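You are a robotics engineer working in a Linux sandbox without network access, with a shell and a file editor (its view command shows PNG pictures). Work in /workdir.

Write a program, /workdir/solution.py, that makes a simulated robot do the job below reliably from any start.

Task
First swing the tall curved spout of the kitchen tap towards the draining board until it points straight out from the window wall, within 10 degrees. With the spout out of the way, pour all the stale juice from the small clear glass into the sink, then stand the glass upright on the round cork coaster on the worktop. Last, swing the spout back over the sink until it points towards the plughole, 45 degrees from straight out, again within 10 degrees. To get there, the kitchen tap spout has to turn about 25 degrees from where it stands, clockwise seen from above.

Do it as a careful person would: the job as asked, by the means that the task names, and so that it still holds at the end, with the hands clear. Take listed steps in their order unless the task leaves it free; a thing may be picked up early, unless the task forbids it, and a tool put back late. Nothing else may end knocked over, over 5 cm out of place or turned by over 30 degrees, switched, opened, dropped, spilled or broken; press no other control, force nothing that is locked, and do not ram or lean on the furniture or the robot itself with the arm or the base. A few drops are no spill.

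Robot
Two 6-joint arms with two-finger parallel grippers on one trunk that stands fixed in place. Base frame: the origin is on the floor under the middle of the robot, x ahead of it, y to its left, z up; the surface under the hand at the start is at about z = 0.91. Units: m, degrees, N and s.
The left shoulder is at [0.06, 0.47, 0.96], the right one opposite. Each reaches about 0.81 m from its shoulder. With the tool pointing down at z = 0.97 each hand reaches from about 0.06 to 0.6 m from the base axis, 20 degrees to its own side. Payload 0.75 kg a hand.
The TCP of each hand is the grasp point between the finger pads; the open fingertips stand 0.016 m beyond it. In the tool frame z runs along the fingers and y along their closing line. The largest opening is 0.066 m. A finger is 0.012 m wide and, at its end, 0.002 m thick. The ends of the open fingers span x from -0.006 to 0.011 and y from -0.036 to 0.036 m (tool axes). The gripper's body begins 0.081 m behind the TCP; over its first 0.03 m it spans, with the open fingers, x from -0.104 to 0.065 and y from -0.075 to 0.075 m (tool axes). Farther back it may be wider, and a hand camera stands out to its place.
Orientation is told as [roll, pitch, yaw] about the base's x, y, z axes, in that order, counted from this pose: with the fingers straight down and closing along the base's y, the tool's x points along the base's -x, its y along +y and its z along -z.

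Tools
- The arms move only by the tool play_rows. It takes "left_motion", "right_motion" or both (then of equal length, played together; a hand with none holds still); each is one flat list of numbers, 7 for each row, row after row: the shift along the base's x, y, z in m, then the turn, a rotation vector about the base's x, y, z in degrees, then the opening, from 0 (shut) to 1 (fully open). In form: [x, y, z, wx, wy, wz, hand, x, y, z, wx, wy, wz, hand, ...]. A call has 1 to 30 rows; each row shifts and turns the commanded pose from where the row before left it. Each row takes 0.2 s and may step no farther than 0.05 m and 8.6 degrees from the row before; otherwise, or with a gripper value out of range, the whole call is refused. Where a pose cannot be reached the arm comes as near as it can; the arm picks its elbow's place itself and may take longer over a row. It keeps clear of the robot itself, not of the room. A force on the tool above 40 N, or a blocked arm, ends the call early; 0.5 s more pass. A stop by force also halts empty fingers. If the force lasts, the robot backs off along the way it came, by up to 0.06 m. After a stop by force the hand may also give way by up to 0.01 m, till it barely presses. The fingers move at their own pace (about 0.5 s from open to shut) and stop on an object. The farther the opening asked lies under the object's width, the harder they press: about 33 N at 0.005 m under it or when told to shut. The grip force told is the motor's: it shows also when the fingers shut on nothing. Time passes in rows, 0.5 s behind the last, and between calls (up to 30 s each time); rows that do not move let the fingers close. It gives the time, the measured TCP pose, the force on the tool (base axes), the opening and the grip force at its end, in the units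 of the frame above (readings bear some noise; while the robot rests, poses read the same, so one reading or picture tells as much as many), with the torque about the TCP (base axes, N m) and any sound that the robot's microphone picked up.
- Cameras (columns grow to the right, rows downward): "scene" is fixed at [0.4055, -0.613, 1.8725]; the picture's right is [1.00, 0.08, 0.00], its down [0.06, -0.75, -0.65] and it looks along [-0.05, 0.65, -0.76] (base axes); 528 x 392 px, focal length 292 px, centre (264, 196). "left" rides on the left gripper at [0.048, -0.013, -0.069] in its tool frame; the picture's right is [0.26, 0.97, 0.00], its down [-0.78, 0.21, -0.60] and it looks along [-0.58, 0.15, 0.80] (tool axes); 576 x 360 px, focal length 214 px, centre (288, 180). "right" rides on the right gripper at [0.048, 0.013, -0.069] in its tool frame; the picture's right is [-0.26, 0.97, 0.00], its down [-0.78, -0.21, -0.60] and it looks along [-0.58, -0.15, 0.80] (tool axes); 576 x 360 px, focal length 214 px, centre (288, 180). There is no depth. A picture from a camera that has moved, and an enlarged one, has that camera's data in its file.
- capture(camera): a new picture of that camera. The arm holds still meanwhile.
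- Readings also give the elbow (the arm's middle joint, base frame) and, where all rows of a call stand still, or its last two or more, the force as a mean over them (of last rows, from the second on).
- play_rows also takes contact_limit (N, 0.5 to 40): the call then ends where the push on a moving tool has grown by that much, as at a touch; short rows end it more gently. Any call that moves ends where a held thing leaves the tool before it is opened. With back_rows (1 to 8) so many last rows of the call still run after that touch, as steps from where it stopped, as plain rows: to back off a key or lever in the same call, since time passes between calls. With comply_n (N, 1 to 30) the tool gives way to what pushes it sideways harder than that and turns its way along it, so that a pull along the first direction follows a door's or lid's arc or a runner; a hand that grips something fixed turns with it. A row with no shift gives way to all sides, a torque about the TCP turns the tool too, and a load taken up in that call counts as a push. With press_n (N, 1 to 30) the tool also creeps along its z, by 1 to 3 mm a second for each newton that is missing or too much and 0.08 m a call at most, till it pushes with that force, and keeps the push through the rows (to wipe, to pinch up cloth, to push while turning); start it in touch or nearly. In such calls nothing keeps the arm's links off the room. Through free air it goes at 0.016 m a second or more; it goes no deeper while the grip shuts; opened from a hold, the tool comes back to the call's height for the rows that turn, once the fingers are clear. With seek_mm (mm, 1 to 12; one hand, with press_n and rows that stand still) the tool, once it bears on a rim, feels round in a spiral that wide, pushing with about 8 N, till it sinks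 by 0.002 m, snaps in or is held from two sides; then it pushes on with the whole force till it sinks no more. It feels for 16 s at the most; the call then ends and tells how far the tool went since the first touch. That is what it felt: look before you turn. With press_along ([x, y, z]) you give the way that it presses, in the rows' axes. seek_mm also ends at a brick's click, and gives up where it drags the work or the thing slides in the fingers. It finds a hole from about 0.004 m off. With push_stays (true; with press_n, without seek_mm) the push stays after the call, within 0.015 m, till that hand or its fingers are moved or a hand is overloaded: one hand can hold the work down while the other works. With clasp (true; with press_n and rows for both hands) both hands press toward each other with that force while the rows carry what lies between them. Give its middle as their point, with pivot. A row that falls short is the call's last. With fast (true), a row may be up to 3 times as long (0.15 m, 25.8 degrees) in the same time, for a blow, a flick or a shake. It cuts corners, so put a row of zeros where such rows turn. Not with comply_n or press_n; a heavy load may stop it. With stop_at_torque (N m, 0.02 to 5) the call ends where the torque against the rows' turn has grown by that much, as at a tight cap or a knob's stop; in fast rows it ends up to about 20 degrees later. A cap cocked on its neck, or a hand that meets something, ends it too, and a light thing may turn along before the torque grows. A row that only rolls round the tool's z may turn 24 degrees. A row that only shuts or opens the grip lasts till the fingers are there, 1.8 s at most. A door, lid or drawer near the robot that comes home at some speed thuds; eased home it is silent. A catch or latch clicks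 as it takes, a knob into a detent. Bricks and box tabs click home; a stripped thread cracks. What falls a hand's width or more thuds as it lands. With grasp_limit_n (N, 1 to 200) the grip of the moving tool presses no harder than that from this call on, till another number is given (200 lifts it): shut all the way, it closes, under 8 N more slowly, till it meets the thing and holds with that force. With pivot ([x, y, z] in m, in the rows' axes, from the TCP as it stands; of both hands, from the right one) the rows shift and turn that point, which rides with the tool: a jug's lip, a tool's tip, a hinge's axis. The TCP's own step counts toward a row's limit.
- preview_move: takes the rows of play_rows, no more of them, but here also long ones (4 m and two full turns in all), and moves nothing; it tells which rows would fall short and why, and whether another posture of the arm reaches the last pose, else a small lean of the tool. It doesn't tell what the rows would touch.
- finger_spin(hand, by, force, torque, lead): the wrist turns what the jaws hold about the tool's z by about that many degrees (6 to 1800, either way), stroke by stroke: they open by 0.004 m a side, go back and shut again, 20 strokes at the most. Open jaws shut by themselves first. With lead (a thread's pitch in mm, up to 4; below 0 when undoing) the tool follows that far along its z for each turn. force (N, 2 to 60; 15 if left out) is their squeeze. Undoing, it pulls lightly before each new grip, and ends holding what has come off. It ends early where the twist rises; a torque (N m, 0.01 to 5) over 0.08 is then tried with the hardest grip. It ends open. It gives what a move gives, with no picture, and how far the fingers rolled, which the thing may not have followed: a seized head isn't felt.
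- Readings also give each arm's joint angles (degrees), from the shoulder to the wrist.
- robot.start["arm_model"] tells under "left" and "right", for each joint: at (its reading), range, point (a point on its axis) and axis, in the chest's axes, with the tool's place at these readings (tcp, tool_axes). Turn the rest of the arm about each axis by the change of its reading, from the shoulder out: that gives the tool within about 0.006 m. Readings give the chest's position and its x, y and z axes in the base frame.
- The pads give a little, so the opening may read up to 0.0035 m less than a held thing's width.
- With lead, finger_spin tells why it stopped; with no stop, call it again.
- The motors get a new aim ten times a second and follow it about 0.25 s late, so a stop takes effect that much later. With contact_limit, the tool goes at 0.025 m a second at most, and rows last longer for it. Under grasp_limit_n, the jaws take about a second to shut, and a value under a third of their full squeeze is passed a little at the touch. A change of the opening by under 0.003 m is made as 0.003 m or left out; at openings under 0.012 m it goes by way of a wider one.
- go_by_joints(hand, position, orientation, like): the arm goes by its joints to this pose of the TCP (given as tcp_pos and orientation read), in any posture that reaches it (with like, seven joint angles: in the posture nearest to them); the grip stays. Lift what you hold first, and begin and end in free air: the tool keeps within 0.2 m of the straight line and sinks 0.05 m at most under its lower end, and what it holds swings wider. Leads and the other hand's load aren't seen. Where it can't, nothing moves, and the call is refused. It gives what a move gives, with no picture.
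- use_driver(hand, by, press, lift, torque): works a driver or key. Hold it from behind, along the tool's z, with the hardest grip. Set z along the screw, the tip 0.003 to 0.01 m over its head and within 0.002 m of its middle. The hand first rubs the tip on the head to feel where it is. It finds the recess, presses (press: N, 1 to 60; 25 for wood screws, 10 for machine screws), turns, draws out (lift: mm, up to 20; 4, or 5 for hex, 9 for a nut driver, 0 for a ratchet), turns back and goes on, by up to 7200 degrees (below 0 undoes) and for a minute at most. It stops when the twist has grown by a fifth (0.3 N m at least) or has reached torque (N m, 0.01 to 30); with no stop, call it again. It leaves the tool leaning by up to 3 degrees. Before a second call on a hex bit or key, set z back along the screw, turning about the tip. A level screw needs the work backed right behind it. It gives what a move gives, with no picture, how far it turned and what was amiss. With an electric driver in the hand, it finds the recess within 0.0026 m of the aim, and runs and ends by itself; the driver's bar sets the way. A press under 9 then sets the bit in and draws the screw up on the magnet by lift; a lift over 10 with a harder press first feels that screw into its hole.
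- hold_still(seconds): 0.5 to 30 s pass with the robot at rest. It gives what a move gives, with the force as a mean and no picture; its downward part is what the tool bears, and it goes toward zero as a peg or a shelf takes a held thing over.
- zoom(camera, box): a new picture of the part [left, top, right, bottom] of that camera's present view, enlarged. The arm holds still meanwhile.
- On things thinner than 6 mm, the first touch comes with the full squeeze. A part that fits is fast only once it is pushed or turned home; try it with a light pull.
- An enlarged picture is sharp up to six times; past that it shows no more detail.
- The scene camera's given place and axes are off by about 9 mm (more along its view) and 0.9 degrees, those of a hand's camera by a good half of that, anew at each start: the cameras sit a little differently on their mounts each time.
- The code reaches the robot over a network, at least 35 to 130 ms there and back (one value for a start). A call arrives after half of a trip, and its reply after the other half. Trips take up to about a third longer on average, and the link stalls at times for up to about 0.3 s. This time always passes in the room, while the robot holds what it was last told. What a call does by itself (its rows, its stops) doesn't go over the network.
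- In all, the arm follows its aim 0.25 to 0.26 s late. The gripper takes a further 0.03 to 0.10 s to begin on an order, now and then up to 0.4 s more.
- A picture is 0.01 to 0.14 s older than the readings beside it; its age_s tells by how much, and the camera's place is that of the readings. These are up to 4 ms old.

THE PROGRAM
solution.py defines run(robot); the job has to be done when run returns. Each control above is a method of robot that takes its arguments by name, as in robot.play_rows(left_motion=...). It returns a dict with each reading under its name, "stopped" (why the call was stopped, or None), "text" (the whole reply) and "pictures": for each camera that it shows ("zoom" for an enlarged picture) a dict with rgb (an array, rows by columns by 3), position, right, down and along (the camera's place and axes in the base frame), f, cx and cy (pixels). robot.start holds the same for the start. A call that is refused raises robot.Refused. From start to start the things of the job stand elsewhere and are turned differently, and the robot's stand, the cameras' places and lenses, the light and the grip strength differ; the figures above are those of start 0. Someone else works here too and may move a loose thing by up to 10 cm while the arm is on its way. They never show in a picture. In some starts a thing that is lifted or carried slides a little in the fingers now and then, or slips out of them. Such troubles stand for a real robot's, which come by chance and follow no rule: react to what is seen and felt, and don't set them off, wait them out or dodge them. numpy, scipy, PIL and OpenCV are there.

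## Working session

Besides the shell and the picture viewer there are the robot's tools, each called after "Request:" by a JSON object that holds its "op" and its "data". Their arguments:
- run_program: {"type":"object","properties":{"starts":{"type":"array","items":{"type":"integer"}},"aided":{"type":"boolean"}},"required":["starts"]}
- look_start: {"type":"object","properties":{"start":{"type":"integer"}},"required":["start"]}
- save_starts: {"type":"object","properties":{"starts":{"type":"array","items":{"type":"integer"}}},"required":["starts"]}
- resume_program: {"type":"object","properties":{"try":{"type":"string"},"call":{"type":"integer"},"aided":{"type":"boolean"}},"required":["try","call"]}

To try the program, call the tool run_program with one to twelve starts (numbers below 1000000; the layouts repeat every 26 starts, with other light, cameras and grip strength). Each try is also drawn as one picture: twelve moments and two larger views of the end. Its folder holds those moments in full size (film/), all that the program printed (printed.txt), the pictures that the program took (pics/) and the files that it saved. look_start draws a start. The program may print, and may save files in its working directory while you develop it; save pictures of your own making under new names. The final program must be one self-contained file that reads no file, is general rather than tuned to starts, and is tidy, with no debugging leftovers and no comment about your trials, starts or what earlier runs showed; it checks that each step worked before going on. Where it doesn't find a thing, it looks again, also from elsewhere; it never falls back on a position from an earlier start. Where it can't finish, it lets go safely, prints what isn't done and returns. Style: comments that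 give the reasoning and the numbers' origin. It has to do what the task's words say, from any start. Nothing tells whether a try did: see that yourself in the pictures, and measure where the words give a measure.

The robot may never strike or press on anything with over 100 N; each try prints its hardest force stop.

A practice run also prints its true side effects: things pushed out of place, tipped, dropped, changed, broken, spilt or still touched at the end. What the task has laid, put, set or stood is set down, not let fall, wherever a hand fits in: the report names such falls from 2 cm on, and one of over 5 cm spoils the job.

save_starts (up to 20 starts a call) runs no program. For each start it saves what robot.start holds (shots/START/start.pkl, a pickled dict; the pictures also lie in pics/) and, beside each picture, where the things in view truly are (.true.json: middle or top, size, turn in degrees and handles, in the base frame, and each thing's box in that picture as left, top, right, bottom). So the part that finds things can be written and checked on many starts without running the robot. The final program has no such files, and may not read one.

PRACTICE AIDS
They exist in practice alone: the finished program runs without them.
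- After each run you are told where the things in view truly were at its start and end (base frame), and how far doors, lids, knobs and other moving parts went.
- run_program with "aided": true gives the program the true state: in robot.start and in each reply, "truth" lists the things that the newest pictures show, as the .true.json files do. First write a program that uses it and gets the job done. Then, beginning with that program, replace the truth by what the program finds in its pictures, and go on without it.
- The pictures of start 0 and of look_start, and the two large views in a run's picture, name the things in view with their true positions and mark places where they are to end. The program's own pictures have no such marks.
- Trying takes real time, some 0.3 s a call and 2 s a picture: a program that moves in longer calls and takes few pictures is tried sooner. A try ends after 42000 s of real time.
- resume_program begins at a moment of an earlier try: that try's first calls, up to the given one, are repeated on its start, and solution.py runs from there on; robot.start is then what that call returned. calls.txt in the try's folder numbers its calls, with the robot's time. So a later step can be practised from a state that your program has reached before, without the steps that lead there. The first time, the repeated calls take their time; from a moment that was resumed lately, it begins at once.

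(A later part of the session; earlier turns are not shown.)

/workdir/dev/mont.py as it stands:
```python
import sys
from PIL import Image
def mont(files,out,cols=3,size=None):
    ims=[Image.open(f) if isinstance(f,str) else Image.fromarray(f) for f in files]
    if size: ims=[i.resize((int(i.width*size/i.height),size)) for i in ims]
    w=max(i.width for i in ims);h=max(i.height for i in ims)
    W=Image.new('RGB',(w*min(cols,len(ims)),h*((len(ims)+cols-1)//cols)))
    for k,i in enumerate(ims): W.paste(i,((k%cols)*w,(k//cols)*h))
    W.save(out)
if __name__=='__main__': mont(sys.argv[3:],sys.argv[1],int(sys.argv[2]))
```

View /workdir/pics/a.png

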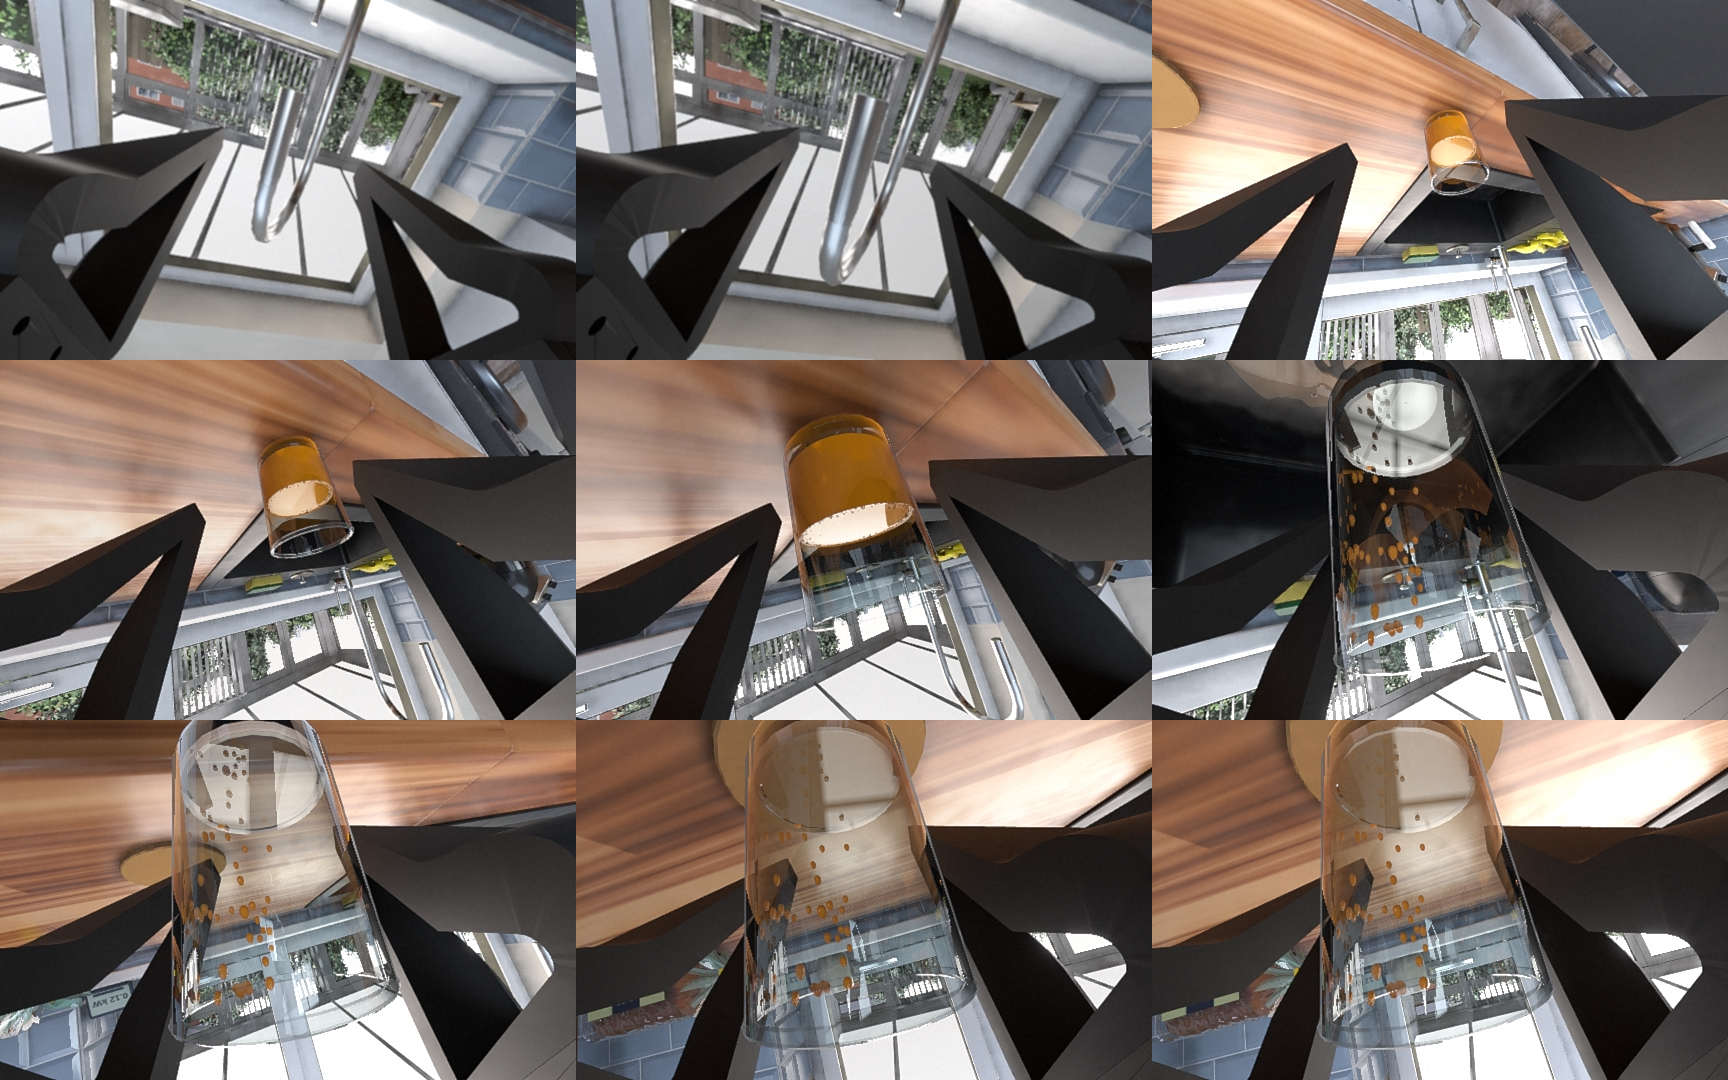

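```bash
cd /workdir && wc dev/main.py && sed -n 1,420p dev/main.py
```

```text
  827  5067 40851 dev/main.py
"""Pour a glass of juice into the sink, with the tap's spout swung aside meanwhile.

The left hand swings the spout; the right hand carries the glass. A thing is
found by laying its outline over a picture and moving that until it lies on the
picture's edges. The scene camera tells roughly where things are. As the hands
lie some degrees and millimetres off their readings, each hand makes its last
approach in steps, by its own camera. Units: m, degrees, N; base frame.
"""
import itertools

import cv2
import numpy as np
from scipy.spatial.transform import Rotation

UP = np.array([0.0, 0.0, 1.0])
WORKTOP = 0.91  # from the robot's description

# Shapes of the things, measured in pictures of them. Their places are searched for.
DECK = WORKTOP + 0.007  # top of the sink unit
BASIN = np.array([0.30, 0.43])  # the basin's opening: front to back, and across
DECK_FRONT, DECK_BACK, DECK_END = -0.195, 0.255, -0.262  # the unit's edges, from the basin's middle
RISER_FROM_BASIN = (0.212, 0.247)  # where the tap is mounted on the unit
TAP_REACH = 0.212  # from the riser to the spout's hanging end
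RISER_FOOT_Z, BEND_Z, HEAD_Z, TIP_Z = 1.01, 1.295, 1.26, 1.17
PIPE_R, HEAD_R = 0.011, 0.012
COASTER_R, COASTER_TOP = 0.045, WORKTOP + 0.006
GLASS_H, RIM_R, FOOT_R = 0.075, 0.0295, 0.025
FLOOR_H, FLOOR_R, TAPER = 0.007, 0.0242, 0.06  # the inside of the glass
# A finger's outline near its tip as the hand camera sees it (tool axes, jaws open).
FINGER = np.array([[-0.0111, 0.036, -0.014], [0, 0.033, 0.016], [0.0096, 0.033, 0.016], [0.0152, 0.0493, -0.014]])

# The spout's angle from straight out. The task allows 10 degrees and a picture
# gives it to about 3. Straight out is the swivel's end stop, so aim just short of it.
SPOUT_ASIDE, SPOUT_BACK, SPOUT_SLACK = 3.0, 45.0, 3.5
SPOUT_GRIP_Z = 1.22  # the middle of the spout's straight end
SPOUT_TILT = 13  # fingers slightly down: the wrist then stays 20 degrees from its straight, singular posture

GLASS_GRIP_H = 0.04  # above the centre of weight, where the glass is 0.055 m wide
GLASS_TILT = 45  # fingers this far down keep the hand camera off the worktop and the hand away from the rim
CARRY_Z = DECK + 0.03 + GLASS_GRIP_H  # low, so that a slip does little harm
NEAREST = 0.19  # the arm is nearly folded with a tilted hand this close to its shoulder
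# The approach to the glass: way back from it, height over the grip, tilt, and how far the glass may seem
# to shift from one look to the next (the way covered times the hand's 6 degrees, and the fit's error).
APPROACH = ((0.095, 0.055, 52, 0.025), (0.08, 0.018, GLASS_TILT, 0.018),
            (0.045, 0.005, GLASS_TILT, 0.012), (0.022, 0.0, GLASS_TILT, 0.010))
MOVED = 0.14  # a thing may be moved by 0.1 m, and the scene camera is off by up to 0.04 m


class Trouble(Exception):
    """The job cannot be finished."""


class Slipped(Exception):
    """The glass has left the fingers."""


# ---------------------------------------------------------------- geometry

def heading(degrees):
    angle = np.radians(degrees)
    return np.stack([np.cos(angle), np.sin(angle), np.zeros_like(angle)], -1)


def bearing(vector):
    return np.degrees(np.arctan2(vector[..., 1], vector[..., 0]))


def unit(vector):
    return vector / (np.linalg.norm(vector, axis=-1, keepdims=True) + 1e-12)


def apart(a, b):
    """Distance seen from above."""
    return float(np.linalg.norm(a[:2] - b[:2]))


def at_level(xy, z):
    xy = np.asarray(xy, float)
    return np.concatenate([xy, np.broadcast_to(z, xy.shape[:-1])[..., None]], -1)


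def turned(vector):
    """The matrix of a rotation vector given in degrees."""
    return Rotation.from_rotvec(vector, degrees=True).as_matrix()


def tool_axes(azimuth, tilt):
    """Fingers toward this azimuth and this far below level, closing along a level line."""
    along = np.cos(np.radians(tilt)) * heading(azimuth) - np.sin(np.radians(tilt)) * UP
    across = heading(azimuth + 90)
    return np.column_stack([np.cross(across, along), across, along])


def line(a, b, count):
    """Points from a to b; like all curves here, for many poses at once."""
    return a[..., None, :] + (b - a)[..., None, :] * np.linspace(0, 1, count)[:, None]


def arc(middle, radius, start, end, count):
    return middle[:, None] + np.reshape(radius, (-1, 1, 1)) * heading(np.linspace(start, end, count, axis=-1))


# ---------------------------------------------------------------- pictures

class View:
    """A picture with its camera, which tells how well curves in the room lie on its edges."""

    def __init__(self, picture, shift=0.0):
        self.rgb = np.asarray(picture["rgb"], np.float32)
        self.eye = np.array(picture["position"], float) + shift
        self.axes = np.array([picture["right"], picture["down"], picture["along"]], float)
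        self.f = float(picture["f"])
        self.centre = np.array([picture["cx"], picture["cy"]], float)
        self.size = np.array(self.rgb.shape[1::-1])
        self._maps = {}

    def pixels(self, points):
        seen = (points - self.eye) @ self.axes.T
        return self.centre + self.f * seen[..., :2] / np.maximum(seen[..., 2:], 1e-3)

    def scale(self, point):
        """Pixels to the metre at this point."""
        return self.f / max((point - self.eye) @ self.axes[2], 0.02)

    def slide(self, point, normal, onto):
        """The point moved along its line of sight to the plane through `onto`."""
        ray = point - self.eye
        return self.eye + ray * ((onto - self.eye) @ normal) / (ray @ normal)

    def channel(self, name):
        """Colour measures that are ratios, so that they hold in bright and in dim light."""
        if name not in self._maps:
            r, g, b = cv2.split(cv2.GaussianBlur(self.rgb, (0, 0), 0.7))
            if name == "shade":
                image = np.log(self.rgb + 25)
            elif name == "dark":
                image = -np.log(r + g + b + 60)
            elif name == "warm":  # wood, cork and juice against the grey sink
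                image = np.clip((r - b) / (r + 15), 0, 0.4)
            elif name == "pale":  # the floor of the glass greys what lies under it
                image = -np.clip((r - b) / (r + 10), 0, 0.6)
            elif name == "cork":  # hue: cork is yellower than the wood, even in glare
                image = np.clip((g - b) / (np.maximum(r - b, 0.25 * r) + 10), 0.25, 0.75)
            else:  # "juice": it has next to no blue, and less green than the yellow cloth
                image = (np.minimum(r, g / 0.55) - b) / (r + 10) - 3 * np.maximum(g / (r + 10) - 0.76, 0)
                image = np.clip(image, 0.45, 1)
            self._maps[name] = image
        return self._maps[name]

    @staticmethod
    def _read(image, pixels):
        flat = np.clip(pixels.reshape(-1, 2) - 0.5, -9, 9999).astype(np.float32)
        padded = np.zeros((-(-len(flat) // 1024) * 1024, 2), np.float32)  # remap wants a block
        padded[:len(flat)] = flat
        values = cv2.remap(image, padded.reshape(-1, 1024, 2), None, cv2.INTER_LINEAR)
        return values.reshape(len(padded), -1)[:len(flat)].reshape(*pixels.shape[:-1], -1)

    def values(self, name, points):
        return self._read(self.channel(name), self.pixels(points))[..., 0]

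    def _steps(self, name, blur, curve):
        """The height of the picture's step across and along each piece of a curve."""
        if (name, blur) not in self._maps:
            soft = cv2.GaussianBlur(self.channel(name), (0, 0), blur)
            gain = np.sqrt(2 * np.pi) * np.hypot(blur, 0.7) / 8  # a sharp step reads its height at any blur
            self._maps[name, blur] = [cv2.Sobel(soft, cv2.CV_32F, dx, 1 - dx) * gain for dx in (1, 0)]
        pixels = self.pixels(curve)
        middle = (pixels[..., 1:, :] + pixels[..., :-1, :]) / 2
        way = unit(np.diff(pixels, axis=-2)).astype(np.float32)
        gx, gy = (self._read(slope, middle) for slope in self._maps[name, blur])
        inside = ((middle > 4) & (middle < self.size - 4)).all(-1)[..., None]
        return inside * (gx * way[..., 1:] - gy * way[..., :1]), gx * way[..., :1] + gy * way[..., 1:]

    def edge(self, blur, curve, half=0.12):
        """0 to 1 for each piece: an edge of any colour runs along it. A step of `half` gives 0.5."""
        across, along = (np.sqrt((step ** 2).mean(-1)) for step in self._steps("shade", blur, curve))
        clear = np.maximum(across - 1.5 * along, 0)
        return clear / (clear + half)

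    def border(self, name, blur, curve, half):
        """As edge, but this colour measure has to be higher on the curve's left."""
        across, along = self._steps(name, blur, curve)
        clear = np.maximum(across[..., 0] - np.abs(along[..., 0]), 0)
        return clear / (clear + half)


def climb(score, pose, step):
    """Go uphill from a pose in halving steps. A number whose step is zero stays."""
    moves = np.array(list(itertools.product(*[(0, -1, 1) if s else (0,) for s in step])))
    moves = moves[np.abs(moves).sum(1) <= 3] * step
    for scale in (1, 0.5, 0.25):
        for _ in range(12):
            scores = score(pose + scale * moves)
            best = int(np.argmax(scores))
            pose = pose + scale * moves[best]
            if best == 0:
                break
    return pose, float(scores[best])


def search(score, blurs, centre, reach, step, tries=4):
    """The best fits as (pose, score), best first: a grid on the blurred picture, then climbs on sharper ones."""
    step = np.array(step, float)
    ticks = [c + s * np.arange(-round(r / s), round(r / s) + 1) if r else [c] for c, r, s in zip(centre, reach, step)]
    poses = np.stack(np.meshgrid(*ticks, indexing="ij"), -1).reshape(-1, len(ticks))
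    scores = np.concatenate([score(part, blurs[0]) for part in np.array_split(poses, len(poses) // 3000 + 1)])
    fits = []
    while len(fits) < tries and np.isfinite(scores).any():
        pose = poses[np.argmax(scores)]
        scores[(np.abs(poses - pose) <= 2.5 * step).all(1)] = -np.inf
        for blur in blurs:
            pose, value = climb(lambda p: score(p, blur), pose, step / 2 * blur / blurs[0])
        fits.append((pose, value))
    return sorted(fits, key=lambda fit: -fit[1])


# ---------------------------------------------------------------- the things' outlines
# A pose is x, y, z, then a lean about x and about y (which also takes up a hand
# camera's error of angle), then the spout's angle or the juice's level.

def lean_of(poses):
    return turned(at_level(poses[..., 3:5], 0.0))


def placed(shape, poses, eye):
    """The curves of a shape, which is drawn upright at the origin, at each pose."""
    lean = lean_of(poses)
    curves = shape(np.einsum("nji,nj->ni", lean, eye - poses[:, :3]), poses[:, 5])
    return [poses[:, None, :3] + curve @ lean.transpose(0, 2, 1) for curve in curves]


def lean_cost(poses):
    """Keeps a fit upright unless the picture says otherwise."""
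    return 0.0003 * (poses[:, 3:5] ** 2).sum(1)


def tap_shape(eye, angle):
    """Both sides of the riser, the bend and the spout's end; the origin is the place to grip."""
    back = heading(angle)

    def point(behind, z):
        return behind * back + (z - SPOUT_GRIP_Z) * UP

    turn = np.linspace(0, np.pi, 21)[:, None]
    bend = point(TAP_REACH / 2, BEND_Z)[:, None] + TAP_REACH / 2 * (np.sin(turn) * UP + np.cos(turn) * back[:, None])
    pipes = ((line(point(TAP_REACH, RISER_FOOT_Z), point(TAP_REACH, BEND_Z), 17), PIPE_R), (bend, PIPE_R),
             (line(point(0, HEAD_Z), point(0, TIP_Z), 15), HEAD_R))
    curves = []
    for axis, radius in pipes:
        side = radius * unit(np.cross(np.gradient(axis, axis=1), axis - eye[:, None]))
        curves += [axis + side, axis - side]
    return curves


def tap_score(view, poses, blur):
    """A pipe needs an edge on both sides, which window bars and the like seldom give."""
    edges = [view.edge(blur, curve) + 0.02 for curve in placed(tap_shape, poses, view.eye)]
    return np.sqrt(np.hstack(edges[::2]) * np.hstack(edges[1::2])).mean(1) - lean_cost(poses)


def cone_outline(eye, low, low_r, high, high_r):
    """The near arc of a cone's foot, its two sides, and the near and far arcs of its top."""
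    foot, top = (np.broadcast_to(np.multiply.outer(z, UP), eye.shape) for z in (low, high))
    radius_at_eye = low_r + (high_r - low_r) * (eye[:, 2] - low) / (high - low)
    half = np.degrees(np.arccos(np.clip(radius_at_eye / (np.hypot(eye[:, 0], eye[:, 1]) + 1e-9), -0.99, 0.99)))
    first, last = bearing(eye) - half, bearing(eye) + half
    bottom, near = arc(foot, low_r, first, last, 15), arc(top, high_r, last, first, 15)
    sides = line(bottom[:, -1], near[:, 0], 9), line(near[:, -1], bottom[:, 0], 9)
    return [bottom, *sides, near, arc(top, high_r, last, first + 360, 15)]


def juice_shape(eye, level):
    level = np.clip(level, 0.015, GLASS_H - 0.005)
    return cone_outline(eye, FLOOR_H, FLOOR_R, level, FLOOR_R + TAPER * (level - FLOOR_H))


def juice_score(view, poses, blur):
    """The orange ends at the surface's near arc where the window glares in it, else at its far arc."""
    curves = placed(juice_shape, poses, view.eye)
    bottom, right, left, near, far = (view.border("juice", blur, curve, 0.15).mean(1) for curve in curves)
    return (bottom + right + left + np.maximum(0.8 * near, 0.5 * far)) / 3.8 - lean_cost(poses)


def empty_shape(eye, _):
    origin = np.zeros_like(eye)
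    sides = cone_outline(eye, 0.0, FOOT_R, GLASS_H, RIM_R)[1:3]
    return [arc(origin + FLOOR_H * UP, FLOOR_R, 0, 360, 31), arc(origin + GLASS_H * UP, RIM_R, 0, 360, 31), *sides]


def empty_score(view, poses, blur):
    """The empty glass shows by its pale floor, and faintly by its rim and sides."""
    floor, *walls = placed(empty_shape, poses, view.eye)
    rim, right, left = (view.edge(blur, curve, 0.06).mean(1) for curve in walls)
    return (2 * view.border("pale", blur, floor, 0.06).mean(1) + rim + (right + left) / 2) / 4 - lean_cost(poses)


def coaster_shape(eye, _):
    return [arc(np.zeros_like(eye), COASTER_R * share, 0, 360, 41) for share in (1, 0.85)]


def coaster_score(view, poses, blur):
    """A round border that has cork's colour inside it."""
    ring, inner = placed(coaster_shape, poses, view.eye)
    hue, warm = view.values("cork", inner[:, 1:]), view.values("warm", inner[:, 1:])
    cork = (hue > 0.42) & (hue < 0.72) & (warm > 0.25) & (view.values("juice", inner[:, 1:]) < 0.75)
    return (cork * (2 * view.border("cork", blur, ring, 0.04) + view.edge(blur, ring))).mean(1) / 3 - lean_cost(poses)


class Thing:
    """A loose thing: its score, the level that it is measured at, and the least score that counts as seen."""

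    def __init__(self, name, score, level, least):
        self.name, self.score, self.level, self.least = name, score, level, least

    def fits(self, view, middle, reach, rise=0.0, tries=4):
        """Fits within `reach` of a place. With `rise`, the height is free by that much, and so is the lean."""
        scale = view.scale(middle)
        blur = float(np.clip(0.003 * scale, 1.5, 5))
        step = max(1.4 * blur / scale, 0.002, np.max(reach) / 60)
        free = float(rise > 0)
        return search(lambda poses, b: self.score(view, poses, b), (blur, blur / 2 + 0.15, min(blur / 4 + 0.5, 1.2)),
                      (*middle, 0, 0, 0.04), (*np.broadcast_to(reach, 2), rise, 0, 0, 0),
                      (step, step, free * step, free * 4, free * 4, 0.012 * (self.score is juice_score)), tries)

    def find(self, view, middle, reach, rise=0.0):
        pose, value = self.fits(view, middle, reach, rise)[0]
        return pose if value >= self.least else None


# The least scores lie between what a thing in view gives and what bare worktop gives.
FULL_GLASS = Thing("glass of juice", juice_score, WORKTOP, 0.27)
EMPTY_GLASS = Thing("empty glass", empty_score, WORKTOP, 0.29)
COASTER = Thing("coaster", coaster_score, COASTER_TOP, 0.16)


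def find_sink(view):
    """The basin's middle and the direction toward the wall, from the dark unit's outline on the wood."""
    def score(poses, blur):
        middle, ahead, left = at_level(poses[:, :2], DECK), heading(poses[:, 2]), heading(poses[:, 2] + 90)

        def point(x, y):
            return middle + x * ahead + y * left

        corner = point(DECK_FRONT, DECK_END)
        outline = line(point(DECK_BACK, DECK_END), corner, 25), line(corner, point(DECK_FRONT, 0.5), 31)
        (x, y), rounded = BASIN / 2, 0.025
        rim = [line(point(s * x, rounded - y), point(s * x, y - rounded), 15) for s in (1, -1)]
        rim += [line(point(rounded - x, s * y), point(x - rounded, s * y), 11) for s in (1, -1)]
        end, front = (view.border("warm", blur, curve, 0.08).mean(1) for curve in outline)
        return (2 * np.sqrt(end * front) + np.hstack([view.edge(blur, curve) for curve in rim]).mean(1)) / 3

    pose, value = search(score, (2.5, 1.2), (0.55, 0, 0), (0.2, 0.4, 15), (0.015, 0.015, 3), 5)[0]  # all within reach
    return (at_level(pose[:2], DECK), pose[2]) if value > 0.38 else None


def find_spout(view, riser):
    """The place to grip and the spout's bearing, with the riser near its expected place."""
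    def pose_of(poses):
        grip = poses[:, :3] - TAP_REACH * heading(poses[:, 3])
        return np.column_stack([grip, np.zeros((len(poses), 2)), poses[:, 3]])

    best, value = search(lambda poses, blur: tap_score(view, pose_of(poses), blur), (3, 1.5, 0.9),
                         (*riser[:2], SPOUT_GRIP_Z, 30), (0.04, 0.04, 0, 45), (0.006, 0.006, 0.008, 3), 6)[0]
    return (at_level(pose_of(best[None])[0, :2], SPOUT_GRIP_Z), best[3]) if value > 0.36 else None


def sight_spout(view, grip, angle, reach):
    """The place to grip as the hand camera sees it. Highlights blur the pipe's width, so only its bearing is used."""
    def score(poses, blur):
        return tap_score(view, poses, blur) - 0.05 * ((poses[:, 0] - grip[0]) / 0.02) ** 2

    pose, value = search(score, (3, 1.5, 0.9), (*grip, 0, 0, angle), (0, reach, 0.03, 6, 0, 8),
                         (0.006, 0.003, 0.01, 3, 3, 2), 6)[0]
    return at_level(view.slide(pose[:3], heading(0.0), grip)[:2], SPOUT_GRIP_Z) if value > 0.3 else None


def camera_shift(view, position, axes):
    """How far a hand camera sits from its given place (tool axes), by where it sees the open fingers."""
    corners = [(FINGER * (1, side, 1))[::-side] for side in (1, -1)]
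    outline = np.array([line(a, b, 9) for finger in corners for a, b in zip(finger, finger[1:])])

    def score(shifts, blur):
        return view.border("dark", blur, position + (outline - shifts[:, None, None]) @ axes.T, 0.5).mean((1, 2))

    shift, value = search(score, (3, 1.5, 0.9), (0, 0, 0), (0.016, 0.016, 0.02), (0.002, 0.002, 0.004), 3)[0]
    return shift if value > 0.4 else None


# ---------------------------------------------------------------- the arms

class Arm:
    def __init__(self, robot, side):
        self.robot, self.side, self.reading = robot, side, robot.start
        self.rest = self.position, self.axes
        self.shoulder = np.add(robot.start["chest position"], robot.start["arm_model"][side]["point"][1])
        self.jaws = 1.0
        self.carrying = False
        self.shift = None  # of the camera, once the fingers have shown against something light

    @property
    def position(self):
        return np.array(self.reading[self.side + "_tcp_pos"], float)

    @property
    def axes(self):
        angles = self.reading[self.side + "_orientation"]
        return Rotation.from_euler("xyz", angles, degrees=True).as_matrix() @ np.diag([-1.0, 1.0, -1.0])

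    @property
    def opening(self):
        return self.reading[self.side + "_opening"]

    def view(self, picture):
        if self.shift is None and self.jaws == 1:
            self.shift = camera_shift(View(picture), self.position, self.axes)
        return View(picture, 0.0 if self.shift is None else self.axes @ self.shift)

    def look(self):
        return self.view(self.robot.capture(camera=self.side)["pictures"][self.side])
```

```bash
cd /workdir && sed -n 420,830p dev/main.py
```

```text
    def play(self, rows, **options):
        """Plays rows of shift and turn; tells whether all of them ran."""
        motion = [float(number) for row in rows for number in (*row, self.jaws)]
        self.reading = self.robot.play_rows(**{self.side + "_motion": motion}, **options)
        if self.carrying and self.opening < 0.04:  # well under the width of the glass's foot
            self.carrying = False
            raise Slipped
        return not self.reading["stopped"]

    def grip(self, jaws, **options):
        self.jaws = jaws
        self.play(np.zeros((3, 6)), **options)

    def follow(self, poses, step=0.03, turn=6.0):
        """Runs through the poses, from where the hand is read to be; tells whether it was left to finish."""
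        rows, (position, axes) = [], (self.position, self.axes)
        for next_position, next_axes in poses:
            shift = next_position - position
            spin = Rotation.from_matrix(next_axes @ axes.T).as_rotvec(degrees=True)
            count = int(max(np.linalg.norm(shift) / step, np.linalg.norm(spin) / turn)) + 1
            rows += [np.r_[shift, spin] / count] * count
            position, axes = next_position, next_axes
        return all(self.play(rows[first:first + 30]) for first in range(0, len(rows), 30))

    def go(self, position, axes, via=(), within=0.004, step=0.03, tries=4):
        """Friction leaves the hand short of its command, so what is missing is added until it is there."""
        stops = 0
        for _ in range(tries):
            stops += not self.follow([*via, (position, axes)], step)
            if stops > 1:
                raise Trouble(f"the {self.side} arm is held up ({self.reading['stopped']})")
            via, miss = (), np.linalg.norm(self.position - position)
            if miss < within:
                break
        if miss > 0.03:
            raise Trouble(f"the {self.side} hand cannot get to {np.round(position, 2)}")

    def outward(self, point):
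        return unit((point - self.shoulder) * (1, 1, 0))

    def glide(self, position, tilt, **options):
        """Goes there with the fingers pointing away from the shoulder all the way. The arm then stays
        in one upright plane, where the wrist may straighten without having to flip."""
        start, along = self.position, self.axes[:, 2]
        first = np.degrees(np.arctan2(-along[2], along @ self.outward(start)))
        count = int(np.linalg.norm(position - start) / 0.06) + 1
        way = zip(np.linspace(start, position, count + 1)[1:], np.linspace(first, tilt, count + 1)[1:])
        *via, last = [(point, tool_axes(bearing(self.outward(point)), down)) for point, down in way]
        self.go(*last, via=via, **options)

    def short_of(self, point, back):
        """The place that lies this far from a point toward the shoulder, as far as the arm folds."""
        return point - self.outward(point) * min(back, max(apart(point, self.shoulder) - NEAREST, 0.03))

    def withdraw(self):
        """Out from round the glass and up over it: first back, since the glass widens upward."""
        self.glide(self.short_of(self.position, 0.05) + 0.02 * UP, GLASS_TILT, within=0.02, step=0.012)
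        self.glide(at_level(self.position[:2], max(self.position[2], WORKTOP + 0.14)), 60, within=0.02)

    def park(self):
        self.go(*self.rest, within=0.03)


# ---------------------------------------------------------------- the job

class Job:
    def __init__(self, robot):
        self.robot = robot
        self.left, self.right = Arm(robot, "left"), Arm(robot, "right")
        self.scene = View(robot.start["pictures"]["scene"])
        self.right.view(robot.start["pictures"]["right"])
        self.to_do = ["swing the spout aside", "pour the juice into the sink",
                      "stand the glass on the coaster", "swing the spout back"]
        self.basin = self.wall = self.coaster = self.taken_at = None
        self.glass = FULL_GLASS

    def do(self):
        self.locate_sink()
        self.coaster = self.locate(COASTER)
        self.swing_spout(SPOUT_ASIDE)
        self.to_do.pop(0)
        self.deal_with_glass()
        self.to_do.pop(0)
        self.swing_spout(SPOUT_BACK)
        self.to_do.pop(0)

    # Looking

    def scene_view(self):
        return View(self.robot.capture(camera="scene")["pictures"]["scene"])

    def enlarged(self, camera, view, point, half_height):
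        """A closer picture of the surroundings of a point, kept inside the camera's view."""
        half = np.clip(half_height * view.scale(point) / view.size[1], 0.05, 0.5) * view.size
        middle = np.clip(view.pixels(point), half, view.size - half)
        box = [int(edge) for edge in (*(middle - half), *(middle + half))]
        picture = self.robot.zoom(camera=camera, box=box)["pictures"]["zoom"]
        return View(picture) if camera == "scene" else self.right.view(picture)

    def lookouts(self):
        """Yields at once, then at each of a few places high over the worktop: from each
        the right hand's camera sees another part of it, and the arm hides another part."""
        yield
        for azimuth in (45, 10, -25):
            self.right.glide(at_level((self.right.shoulder + 0.24 * heading(azimuth))[:2], WORKTOP + 0.2), 72, within=0.02)
            yield

    def locate_sink(self):
        for _ in self.lookouts():
            sink = find_sink(self.scene_view())
            if sink:
                self.basin, self.wall = sink
                return
        raise Trouble("the sink is not to be seen")

    def from_basin(self, ahead, left):
        return self.basin + ahead * heading(self.wall) + left * heading(self.wall + 90)

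    def locate(self, thing):
        """Searches all the worktop that the right hand reaches; a closer picture has to confirm the find."""
        middle = at_level(self.right.shoulder[:2] + (0.42, 0.15), thing.level)
        for _ in self.lookouts():
            for camera in ("scene", "right"):
                view = self.scene_view() if camera == "scene" else self.right.look()
                tried = []
                for guess, value in thing.fits(view, middle, (0.25, 0.45), tries=6):
                    if value < 0.6 * thing.least or any(apart(guess, other) < 0.03 for other in tried):
                        continue
                    tried.append(guess)
                    close = self.enlarged(camera, view, guess[:3], 0.1)
                    pose, value = thing.fits(close, guess[:3], 0.02, rise=0.01)[0]
                    if value > max(thing.least, 0.3):
                        return close.slide(pose[:3], UP, middle)
        raise Trouble(f"the {thing.name} is not to be seen standing on the worktop")

    # The tap

    def see_spout(self):
        """The place to grip and the spout's angle from straight out."""
        riser = self.from_basin(*RISER_FROM_BASIN)
        middle = at_level(self.from_basin(RISER_FROM_BASIN[0] - 0.08, RISER_FROM_BASIN[1] - 0.04)[:2], 1.19)
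        position, axes = self.left.rest
        for aside in (None, (-0.06, 0.12, -0.05), (-0.06, -0.2, -0.05)):  # the left arm may be in the way
            if aside:
                self.left.go(position + aside, axes, within=0.03)
            spout = find_spout(self.enlarged("scene", self.scene, middle, 0.29), riser)
            if spout:
                return spout[0], spout[1] - self.wall
        raise Trouble("the tap's spout is not to be seen")

    def swing_spout(self, goal):
        grip, angle = self.see_spout()
        for attempt in range(4):
            if abs(angle - goal) <= SPOUT_SLACK:
                return
            if self.grip_spout(grip, angle, attempt):
                start, axes = self.left.position, tool_axes(self.wall, SPOUT_TILT)
                way = np.linspace(angle, goal, int(abs(goal - angle) / 4) + 2)[1:]
                *via, end = start + TAP_REACH * (heading(self.wall + angle) - heading(self.wall + way))
                # One correction only: more would keep adding push if the spout is at its stop.
                self.left.go(end, axes, via=[(point, axes) for point in via], step=0.008, tries=2)
            self.leave_spout()
            grip, angle = self.see_spout()
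        if abs(angle - goal) > 2 * SPOUT_SLACK:
            raise Trouble(f"the spout stays at {angle:.0f} degrees")

    def grip_spout(self, grip, angle, attempt):
        """Takes the spout's end between the fingers; tells whether it is there."""
        ahead, axes = heading(self.wall), tool_axes(self.wall, SPOUT_TILT)
        for back, reach in ((0.14, 0.055), (0.07, 0.018)):
            self.left.go(grip - back * ahead, axes, within=0.008)
            seen = sight_spout(self.left.look(), grip, self.wall + angle, reach)
            grip = grip if seen is None else seen
        # The depth is the least sure number. The fingers have more room behind the TCP than beyond it.
        self.left.go(grip + (0.012 + 0.006 * attempt) * ahead, axes, step=0.012)
        # The pipe has to turn between the pads, so the grip is hard only if a light one did not do.
        self.left.grip(0, grasp_limit_n=200 if attempt else 20)
        return 0.01 < self.left.opening < 0.032

    def leave_spout(self):
        self.left.grip(1)
        self.left.go(self.left.position - 0.12 * heading(self.wall), self.left.axes, within=0.03, step=0.02)
        self.left.park()

    # The glass

    def deal_with_glass(self):
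        for _ in range(5):
            try:
                self.take_glass()
                if self.glass is FULL_GLASS:
                    self.pour()
                    self.glass = EMPTY_GLASS
                    self.to_do.pop(0)
                self.stand_on_coaster()
            except Slipped:
                print("The glass slipped; looking for it.")
                self.right.grip(1)
                self.right.withdraw()
                continue
            if self.glass_is_on_coaster():
                return
        raise Trouble("the glass does not stay where it should")

    def take_glass(self):
        for _ in range(4):
            foot = self.survey_glass(self.locate(self.glass))
            if foot is not None and self.close_in(foot) and self.lift():
                return
        raise Trouble(f"the {self.glass.name} cannot be taken")

    def survey_glass(self, foot):
        """Finds the glass from a place that clears it wherever it may have been moved to."""
        for _ in range(3):
            self.right.glide(self.right.short_of(foot, 0.115) + (GLASS_GRIP_H + 0.1) * UP, 64, within=0.01)
            pose = self.glass.find(self.right.look(), foot, MOVED, rise=0.02)
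            if pose is None:
                return None
            shift, foot = apart(pose, foot), at_level(pose[:2], np.clip(pose[2], WORKTOP - 0.01, WORKTOP + 0.02))
            if shift < 0.04:
                return foot
        return None

    def close_in(self, foot):
        """Brings the open fingers round the glass, with 0.005 m to spare on each side; backs out if it is gone."""
        grip = foot + GLASS_GRIP_H * UP
        for back, up, tilt, slack in APPROACH:
            self.right.glide(self.right.short_of(grip, back) + up * UP, tilt, within=0.001 + back / 20, step=0.015)
            pose = self.glass.find(self.right.look(), grip - GLASS_GRIP_H * UP, slack, rise=slack)
            seen = None if pose is None else pose[:3] + GLASS_GRIP_H * lean_of(pose)[:, 2]
            if seen is None or np.linalg.norm(seen - grip) > 1.5 * slack:
                self.right.withdraw()
                return False
            grip = seen
        # A little past the axis, so that a slide does not take the glass off the fingertips.
        self.right.glide(grip + 0.004 * self.right.outward(grip), GLASS_TILT, within=0.002, step=0.008)
        return True

    def lift(self):
        self.right.grip(0, grasp_limit_n=200)
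        if not 0.046 < self.right.opening < 0.062:
            self.right.grip(1)
            self.right.withdraw()
            return False
        self.taken_at, self.right.carrying = self.right.position, True
        self.right.glide(at_level(self.taken_at[:2], CARRY_Z), GLASS_TILT, within=0.008, step=0.008)
        return True

    def pouring_pose(self, lip, tip):
        """The hand's pose with the glass tipped by this angle about the lowest point of its rim.

        The glass tips to the right and a little forward, which is mostly a roll of the wrist. Most of the
        hand's sideways swing is turned back, to keep the elbow bent and the wrist off its singular posture."""
        azimuth = bearing(self.right.outward(lip))
        upright, turn = tool_axes(azimuth, GLASS_TILT), turned(tip * heading(azimuth + 18))
        turn = turned(0.6 * (azimuth - bearing(turn @ upright[:, 2])) * UP) @ turn
        to_lip = RIM_R * heading(azimuth + 18 - 90) + (GLASS_H - GLASS_GRIP_H) * UP
        rise = 0.03 * max(tip - 75, 0) / 45  # the hand's body swings down toward the sink's rim
        return lip + rise * UP - turn @ to_lip, turn @ upright

    def pour(self):
        # Over the part of the basin next to the right arm: 0.09 m and more inside its rim, and no farther
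        # from the shoulder than 0.655 m, beyond which the joints' friction reads as a large force.
        lip = at_level(self.from_basin(-0.06, -0.09)[:2], CARRY_Z + GLASS_H - GLASS_GRIP_H)
        lip -= self.right.outward(lip) * np.clip(apart(lip, self.right.shoulder) - 0.655, 0, 0.03)
        self.right.glide(self.pouring_pose(lip, 0)[0], GLASS_TILT, within=0.008, step=0.02)
        for most in (120, 130):
            self.tip(lip, 0, most, 3.5)
            self.right.play(np.zeros((12, 6)))  # lets the last drops fall over the basin
            self.tip(lip, most, 0, 6)
            if not self.juice_is_left():
                return
        raise Trouble("juice stays in the glass")

    def tip(self, lip, first, last, turn):
        """Tips the glass from one angle to another. After a stop it goes on from the nearest pose of the way."""
        way = [self.pouring_pose(lip, angle) for angle in np.linspace(first, last, abs(last - first) // 5 + 1)[1:]]
        for _ in range(3):
            if self.right.follow(way, turn=turn):
                return
            way = way[int(np.argmax([np.trace(axes.T @ self.right.axes) for _, axes in way])):]
        raise Trouble(f"the right arm is held up ({self.right.reading['stopped']})")

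    def held_foot(self, view):
        """The pose of the held glass. The pads keep it centred, but it may have slid or swung between them."""
        position, across = self.right.position, self.right.axes[:, 1]
        ahead = np.cross(across, UP)

        def pose_of(slides):
            grip = position + slides[:, :1] * ahead + slides[:, 1:2] * UP
            poses = np.column_stack([grip, slides[:, 2:] * across[:2], np.full(len(slides), 0.04)])
            poses[:, :3] -= GLASS_GRIP_H * lean_of(poses)[..., 2]
            return poses

        def score(slides, blur):
            poses = pose_of(slides)
            return self.glass.score(view, poses, blur) + 0.8 * lean_cost(poses)

        best, value = search(score, (4, 2, 1.2), (0, 0, 0), (0.016, 0.016, 24), (0.002, 0.002, 4), 5)[0]
        return pose_of(best[None] if value > self.glass.least else np.zeros((1, 3)))[0]

    def juice_is_left(self):
        """Whether the floor of the upright glass is covered; single drops are not."""
        view, position = self.right.look(), self.right.position
        floor = position[None] + (FLOOR_H + 0.001 - GLASS_GRIP_H) * UP
        points = np.hstack([arc(floor, FLOOR_R * share, 0, 360, 25) for share in (0.3, 0.6, 0.9)])
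        return (view.values("juice", points) > 0.75).mean() > 0.25

    def sight_coaster(self):
        """Finds the coaster anew. The held glass hides what is straight ahead, so the look is from one side."""
        for side in (1, -1):
            reach = apart(self.coaster, self.right.shoulder)
            swing = np.degrees(np.arcsin(min(0.1 / reach, 0.5))) * side
            abreast = self.right.shoulder + reach * np.cos(np.radians(swing)) * heading(
                bearing(self.coaster - self.right.shoulder) + swing)
            self.right.glide(at_level(self.right.short_of(abreast, 0.09)[:2], CARRY_Z), GLASS_TILT, within=0.01, step=0.02)
            pose, value = COASTER.fits(self.right.look(), self.coaster, MOVED, rise=0.015)[0]
            if value > 0.3:
                return at_level(pose[:2], COASTER_TOP)
        return self.locate(COASTER)

    def stand_on_coaster(self):
        for _ in range(4):
            self.coaster = self.sight_coaster()
            # From just over the coaster's near half, both of its flanks show beside the glass.
            hover = self.right.short_of(self.coaster, 0.02) + (GLASS_GRIP_H + 0.022) * UP
            self.right.glide(at_level(hover[:2], CARRY_Z), GLASS_TILT, within=0.01, step=0.02)
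            self.right.glide(hover, GLASS_TILT, step=0.01)
            view = self.right.look()
            coaster = COASTER.find(view, self.coaster, 0.04, rise=0.012)
            if coaster is not None and abs(coaster[2] - COASTER_TOP) < 0.02:
                self.set_down(coaster[:3], self.held_foot(view))
                return
            self.right.glide(at_level(hover[:2], CARRY_Z), GLASS_TILT, within=0.01, step=0.02)
        raise Trouble("the coaster does not show under the glass")

    def set_down(self, spot, glass):
        """Sets the glass, now at this pose, upright on a spot, lets go and backs away."""
        axes = self.right.axes
        swung = glass[3:5] @ axes[:2, 1]  # about the line between the pads
        tilt = GLASS_TILT - float(np.clip(swung, -20, 6)) * (abs(swung) > 6)
        to_foot = (glass[:3] - self.right.position) @ axes
        down = spot - tool_axes(bearing(self.right.outward(spot)), tilt) @ to_foot
        self.right.glide(down + 0.012 * UP, tilt, within=0.003, step=0.01)
        self.lower(down)
        self.right.carrying = False
        self.right.grip(1)
        self.right.withdraw()

    def lower(self, down):
        """Lowers until the glass stands. Friction hides so light a touch in the force,
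        but near the expected height it shows as a hand that stops following its command."""
        stalls = 0
        for _ in range(10):
            before = self.right.position
            self.right.play([np.r_[(down - before)[:2] / 2 * (stalls == 0), -0.002, 0, 0, 0]] * 2)
            height = self.right.position[2]
            stalls = stalls + 1 if before[2] - height < 0.0015 else 0
            if self.right.reading["stopped"] or stalls >= (2 if height < down[2] + 0.005 else 5):
                return

    def glass_is_on_coaster(self):
        """Whether the glass stands upright with all of its foot on the coaster, seen with the hand clear."""
        self.right.park()
        for _ in self.lookouts():
            for camera in ("scene", "right"):
                view = self.scene if camera == "scene" else self.right.look()
                close = self.enlarged(camera, view, self.coaster + 0.03 * UP, 0.12)
                rise = 0.0 if camera == "scene" else 0.02
                coaster = COASTER.find(close, self.coaster, 0.07, rise)
                glass = None if coaster is None else EMPTY_GLASS.find(close, coaster[:3], 0.06)
                if glass is not None:
                    self.right.park()
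                    return apart(glass, coaster) < COASTER_R - FOOT_R - 0.003
        return False

    def let_go(self):
        """Leaves the spout, puts a held glass back where it was taken from, and clears the hands."""
        if self.left.jaws == 0:
            self.leave_spout()
        try:
            if self.right.carrying:
                self.right.glide(at_level(self.right.position[:2], CARRY_Z + 0.02), GLASS_TILT, within=0.01)
                self.right.glide(at_level(self.taken_at[:2], CARRY_Z), GLASS_TILT, within=0.01, step=0.02)
                self.right.glide(self.taken_at + 0.012 * UP, GLASS_TILT, step=0.01)
                self.lower(self.taken_at)
        except Slipped:
            print("The glass slipped.")
        self.right.carrying = False
        self.right.grip(1)
        if self.right.position[2] < WORKTOP + 0.12:
            self.right.withdraw()
        self.right.park()
        self.left.park()


def run(robot):
    job = Job(robot)
    try:
        job.do()
        print("Done: the juice is poured out, the glass is on the coaster and the spout is back over the sink.")
    except (Trouble, robot.Refused) as reason:
        print(f"Stopped: {reason}. Not done: {'; '.join(job.to_do)}.")
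        try:
            job.let_go()
        except (Trouble, robot.Refused) as hindrance:
            print(f"The hands could not be cleared: {hindrance}.")
```

```bash
cd /workdir && cat dev/wrap.py; echo ------; cat dev/lg.py; ls runs | tail -20
```

```text
# ---- dev logging wrapper
import pickle as _pk, time as _tm, traceback as _tb, sys as _sys
_run = run
_LOG = []
_TXT = []
def _who(skip=2):
    f = _sys._getframe(skip); names = []
    while f:
        n = f.f_code.co_name
        if f.f_globals is globals() and n not in ('<genexpr>', 'run', 'do', 'play', 'follow', 'call', 'deal_with_glass', 'w', '<module>', 'go', 'glide'): names.append(n)
        f = f.f_back
    return '/'.join(names[::-1])
class _Proxy:
    def __init__(s, r): s._r = r; s.start = r.start; s.Refused = r.Refused; s.n = 0; s.T = {}
    def __getattr__(s, name):
        def call(**kw):
            r = getattr(s._r, name)(**kw); s.n += 1; who = _who()
            _LOG.append(dict(kind='call', n=s.n, name=name, kw=kw, who=who, r=r))
            if name == 'play_rows':
                h = 'left' if 'left_motion' in kw else 'right'; rows = np.reshape(kw[h + '_motion'], (-1, 7))
                extra = {k: v for k, v in r.items() if 'sound' in k and v}
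                _TXT.append(f"{s.n} t{r['t']:.1f} {who} {h[0]} n{len(rows)} d{np.round(rows[:, :3].sum(0) * 1000).astype(int).tolist()} at{np.round(np.array(r[h + '_tcp_pos']) * 1000).astype(int).tolist()} F{np.round(r[h + '_force']).astype(int).tolist()} o{r[h + '_opening'] * 1000:.1f} g{r[h + '_grasp_force']:.0f} q{np.round(r[h + '_joint angles']).astype(int)[[1, 3, 4, 5]].tolist()} {r['stopped'] or ''} {extra or ''}")
            else:
                t = {x['name']: x for x in r.get('truth', [])}; m = ''
                if 'small glass' in t: m += f" G{t['small glass']['centre']} tilt{t['small glass']['tilt']} z{t['small glass']['foot_top_z'][0]}"
                if 'coaster' in t: m += f" C{t['coaster']['centre'][:2]}"
                if 'kitchen tap spout' in t and 'spout' in who: m = f" S{t['kitchen tap spout']['now']}"
                _TXT.append(f"{s.n} {name} {kw.get('camera')} {who}{m}")
            return r
        return call
_search = search
def search(*a, **k):
    t = _tm.process_time(); fits = _search(*a, **k); who = _who(); p = fits[0][0]
    others = [v for q, v in fits if np.linalg.norm((q - p)[:2]) > 0.015]
    _LOG.append(dict(kind='fit', who=who, fits=fits))
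    _TXT.append(f"     fit {who.split('/', 1)[-1]} {[round(float(x), 4 if abs(x) < 1.5 else 1) for x in p]} {fits[0][1]:.2f} ({max(others + [0]):.2f}) {_tm.process_time() - t:.1f}s")
    return fits
def run(robot):
    _LOG.append(dict(kind='call', n=0, name='start', kw={}, who='start', r=robot.start))
    try: _run(_Proxy(robot))
    except Exception: _tb.print_exc()
    finally:
        _pk.dump(_LOG, open('log.pkl', 'wb')); open('log.txt', 'w').write('\n'.join(_TXT) + '\n')
------
import sys,pickle,numpy as np,cv2
sys.path.insert(0,'/workdir/dev')
from mont import mont
def load(run): return pickle.load(open(f'/workdir/runs/{run}/log.pkl','rb'))
def calls(L): return {e['n']:e for e in L if e['kind']=='call'}
def pic(e): return list(e['r']['pictures'].values())[0]
def tr(e,n): return ([t for t in e['r'].get('truth',[]) if t['name']==n]+[None])[0]
if __name__=='__main__':
    ims=[]
    for a in sys.argv[2:]:
        if 'start' in a: C=calls(load(a))
        else: ims.append(pic(C[int(a)])['rgb'])
    mont(ims,'/workdir/pics/a.png',int(sys.argv[1]))
002_start1
004_start2
005_start2
006_start0
006_start1
006_start10
006_start11
006_start15
006_start16
006_start3
006_start4
006_start5
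006_start6
006_start7
006_start8
007_start0
007_start1
```

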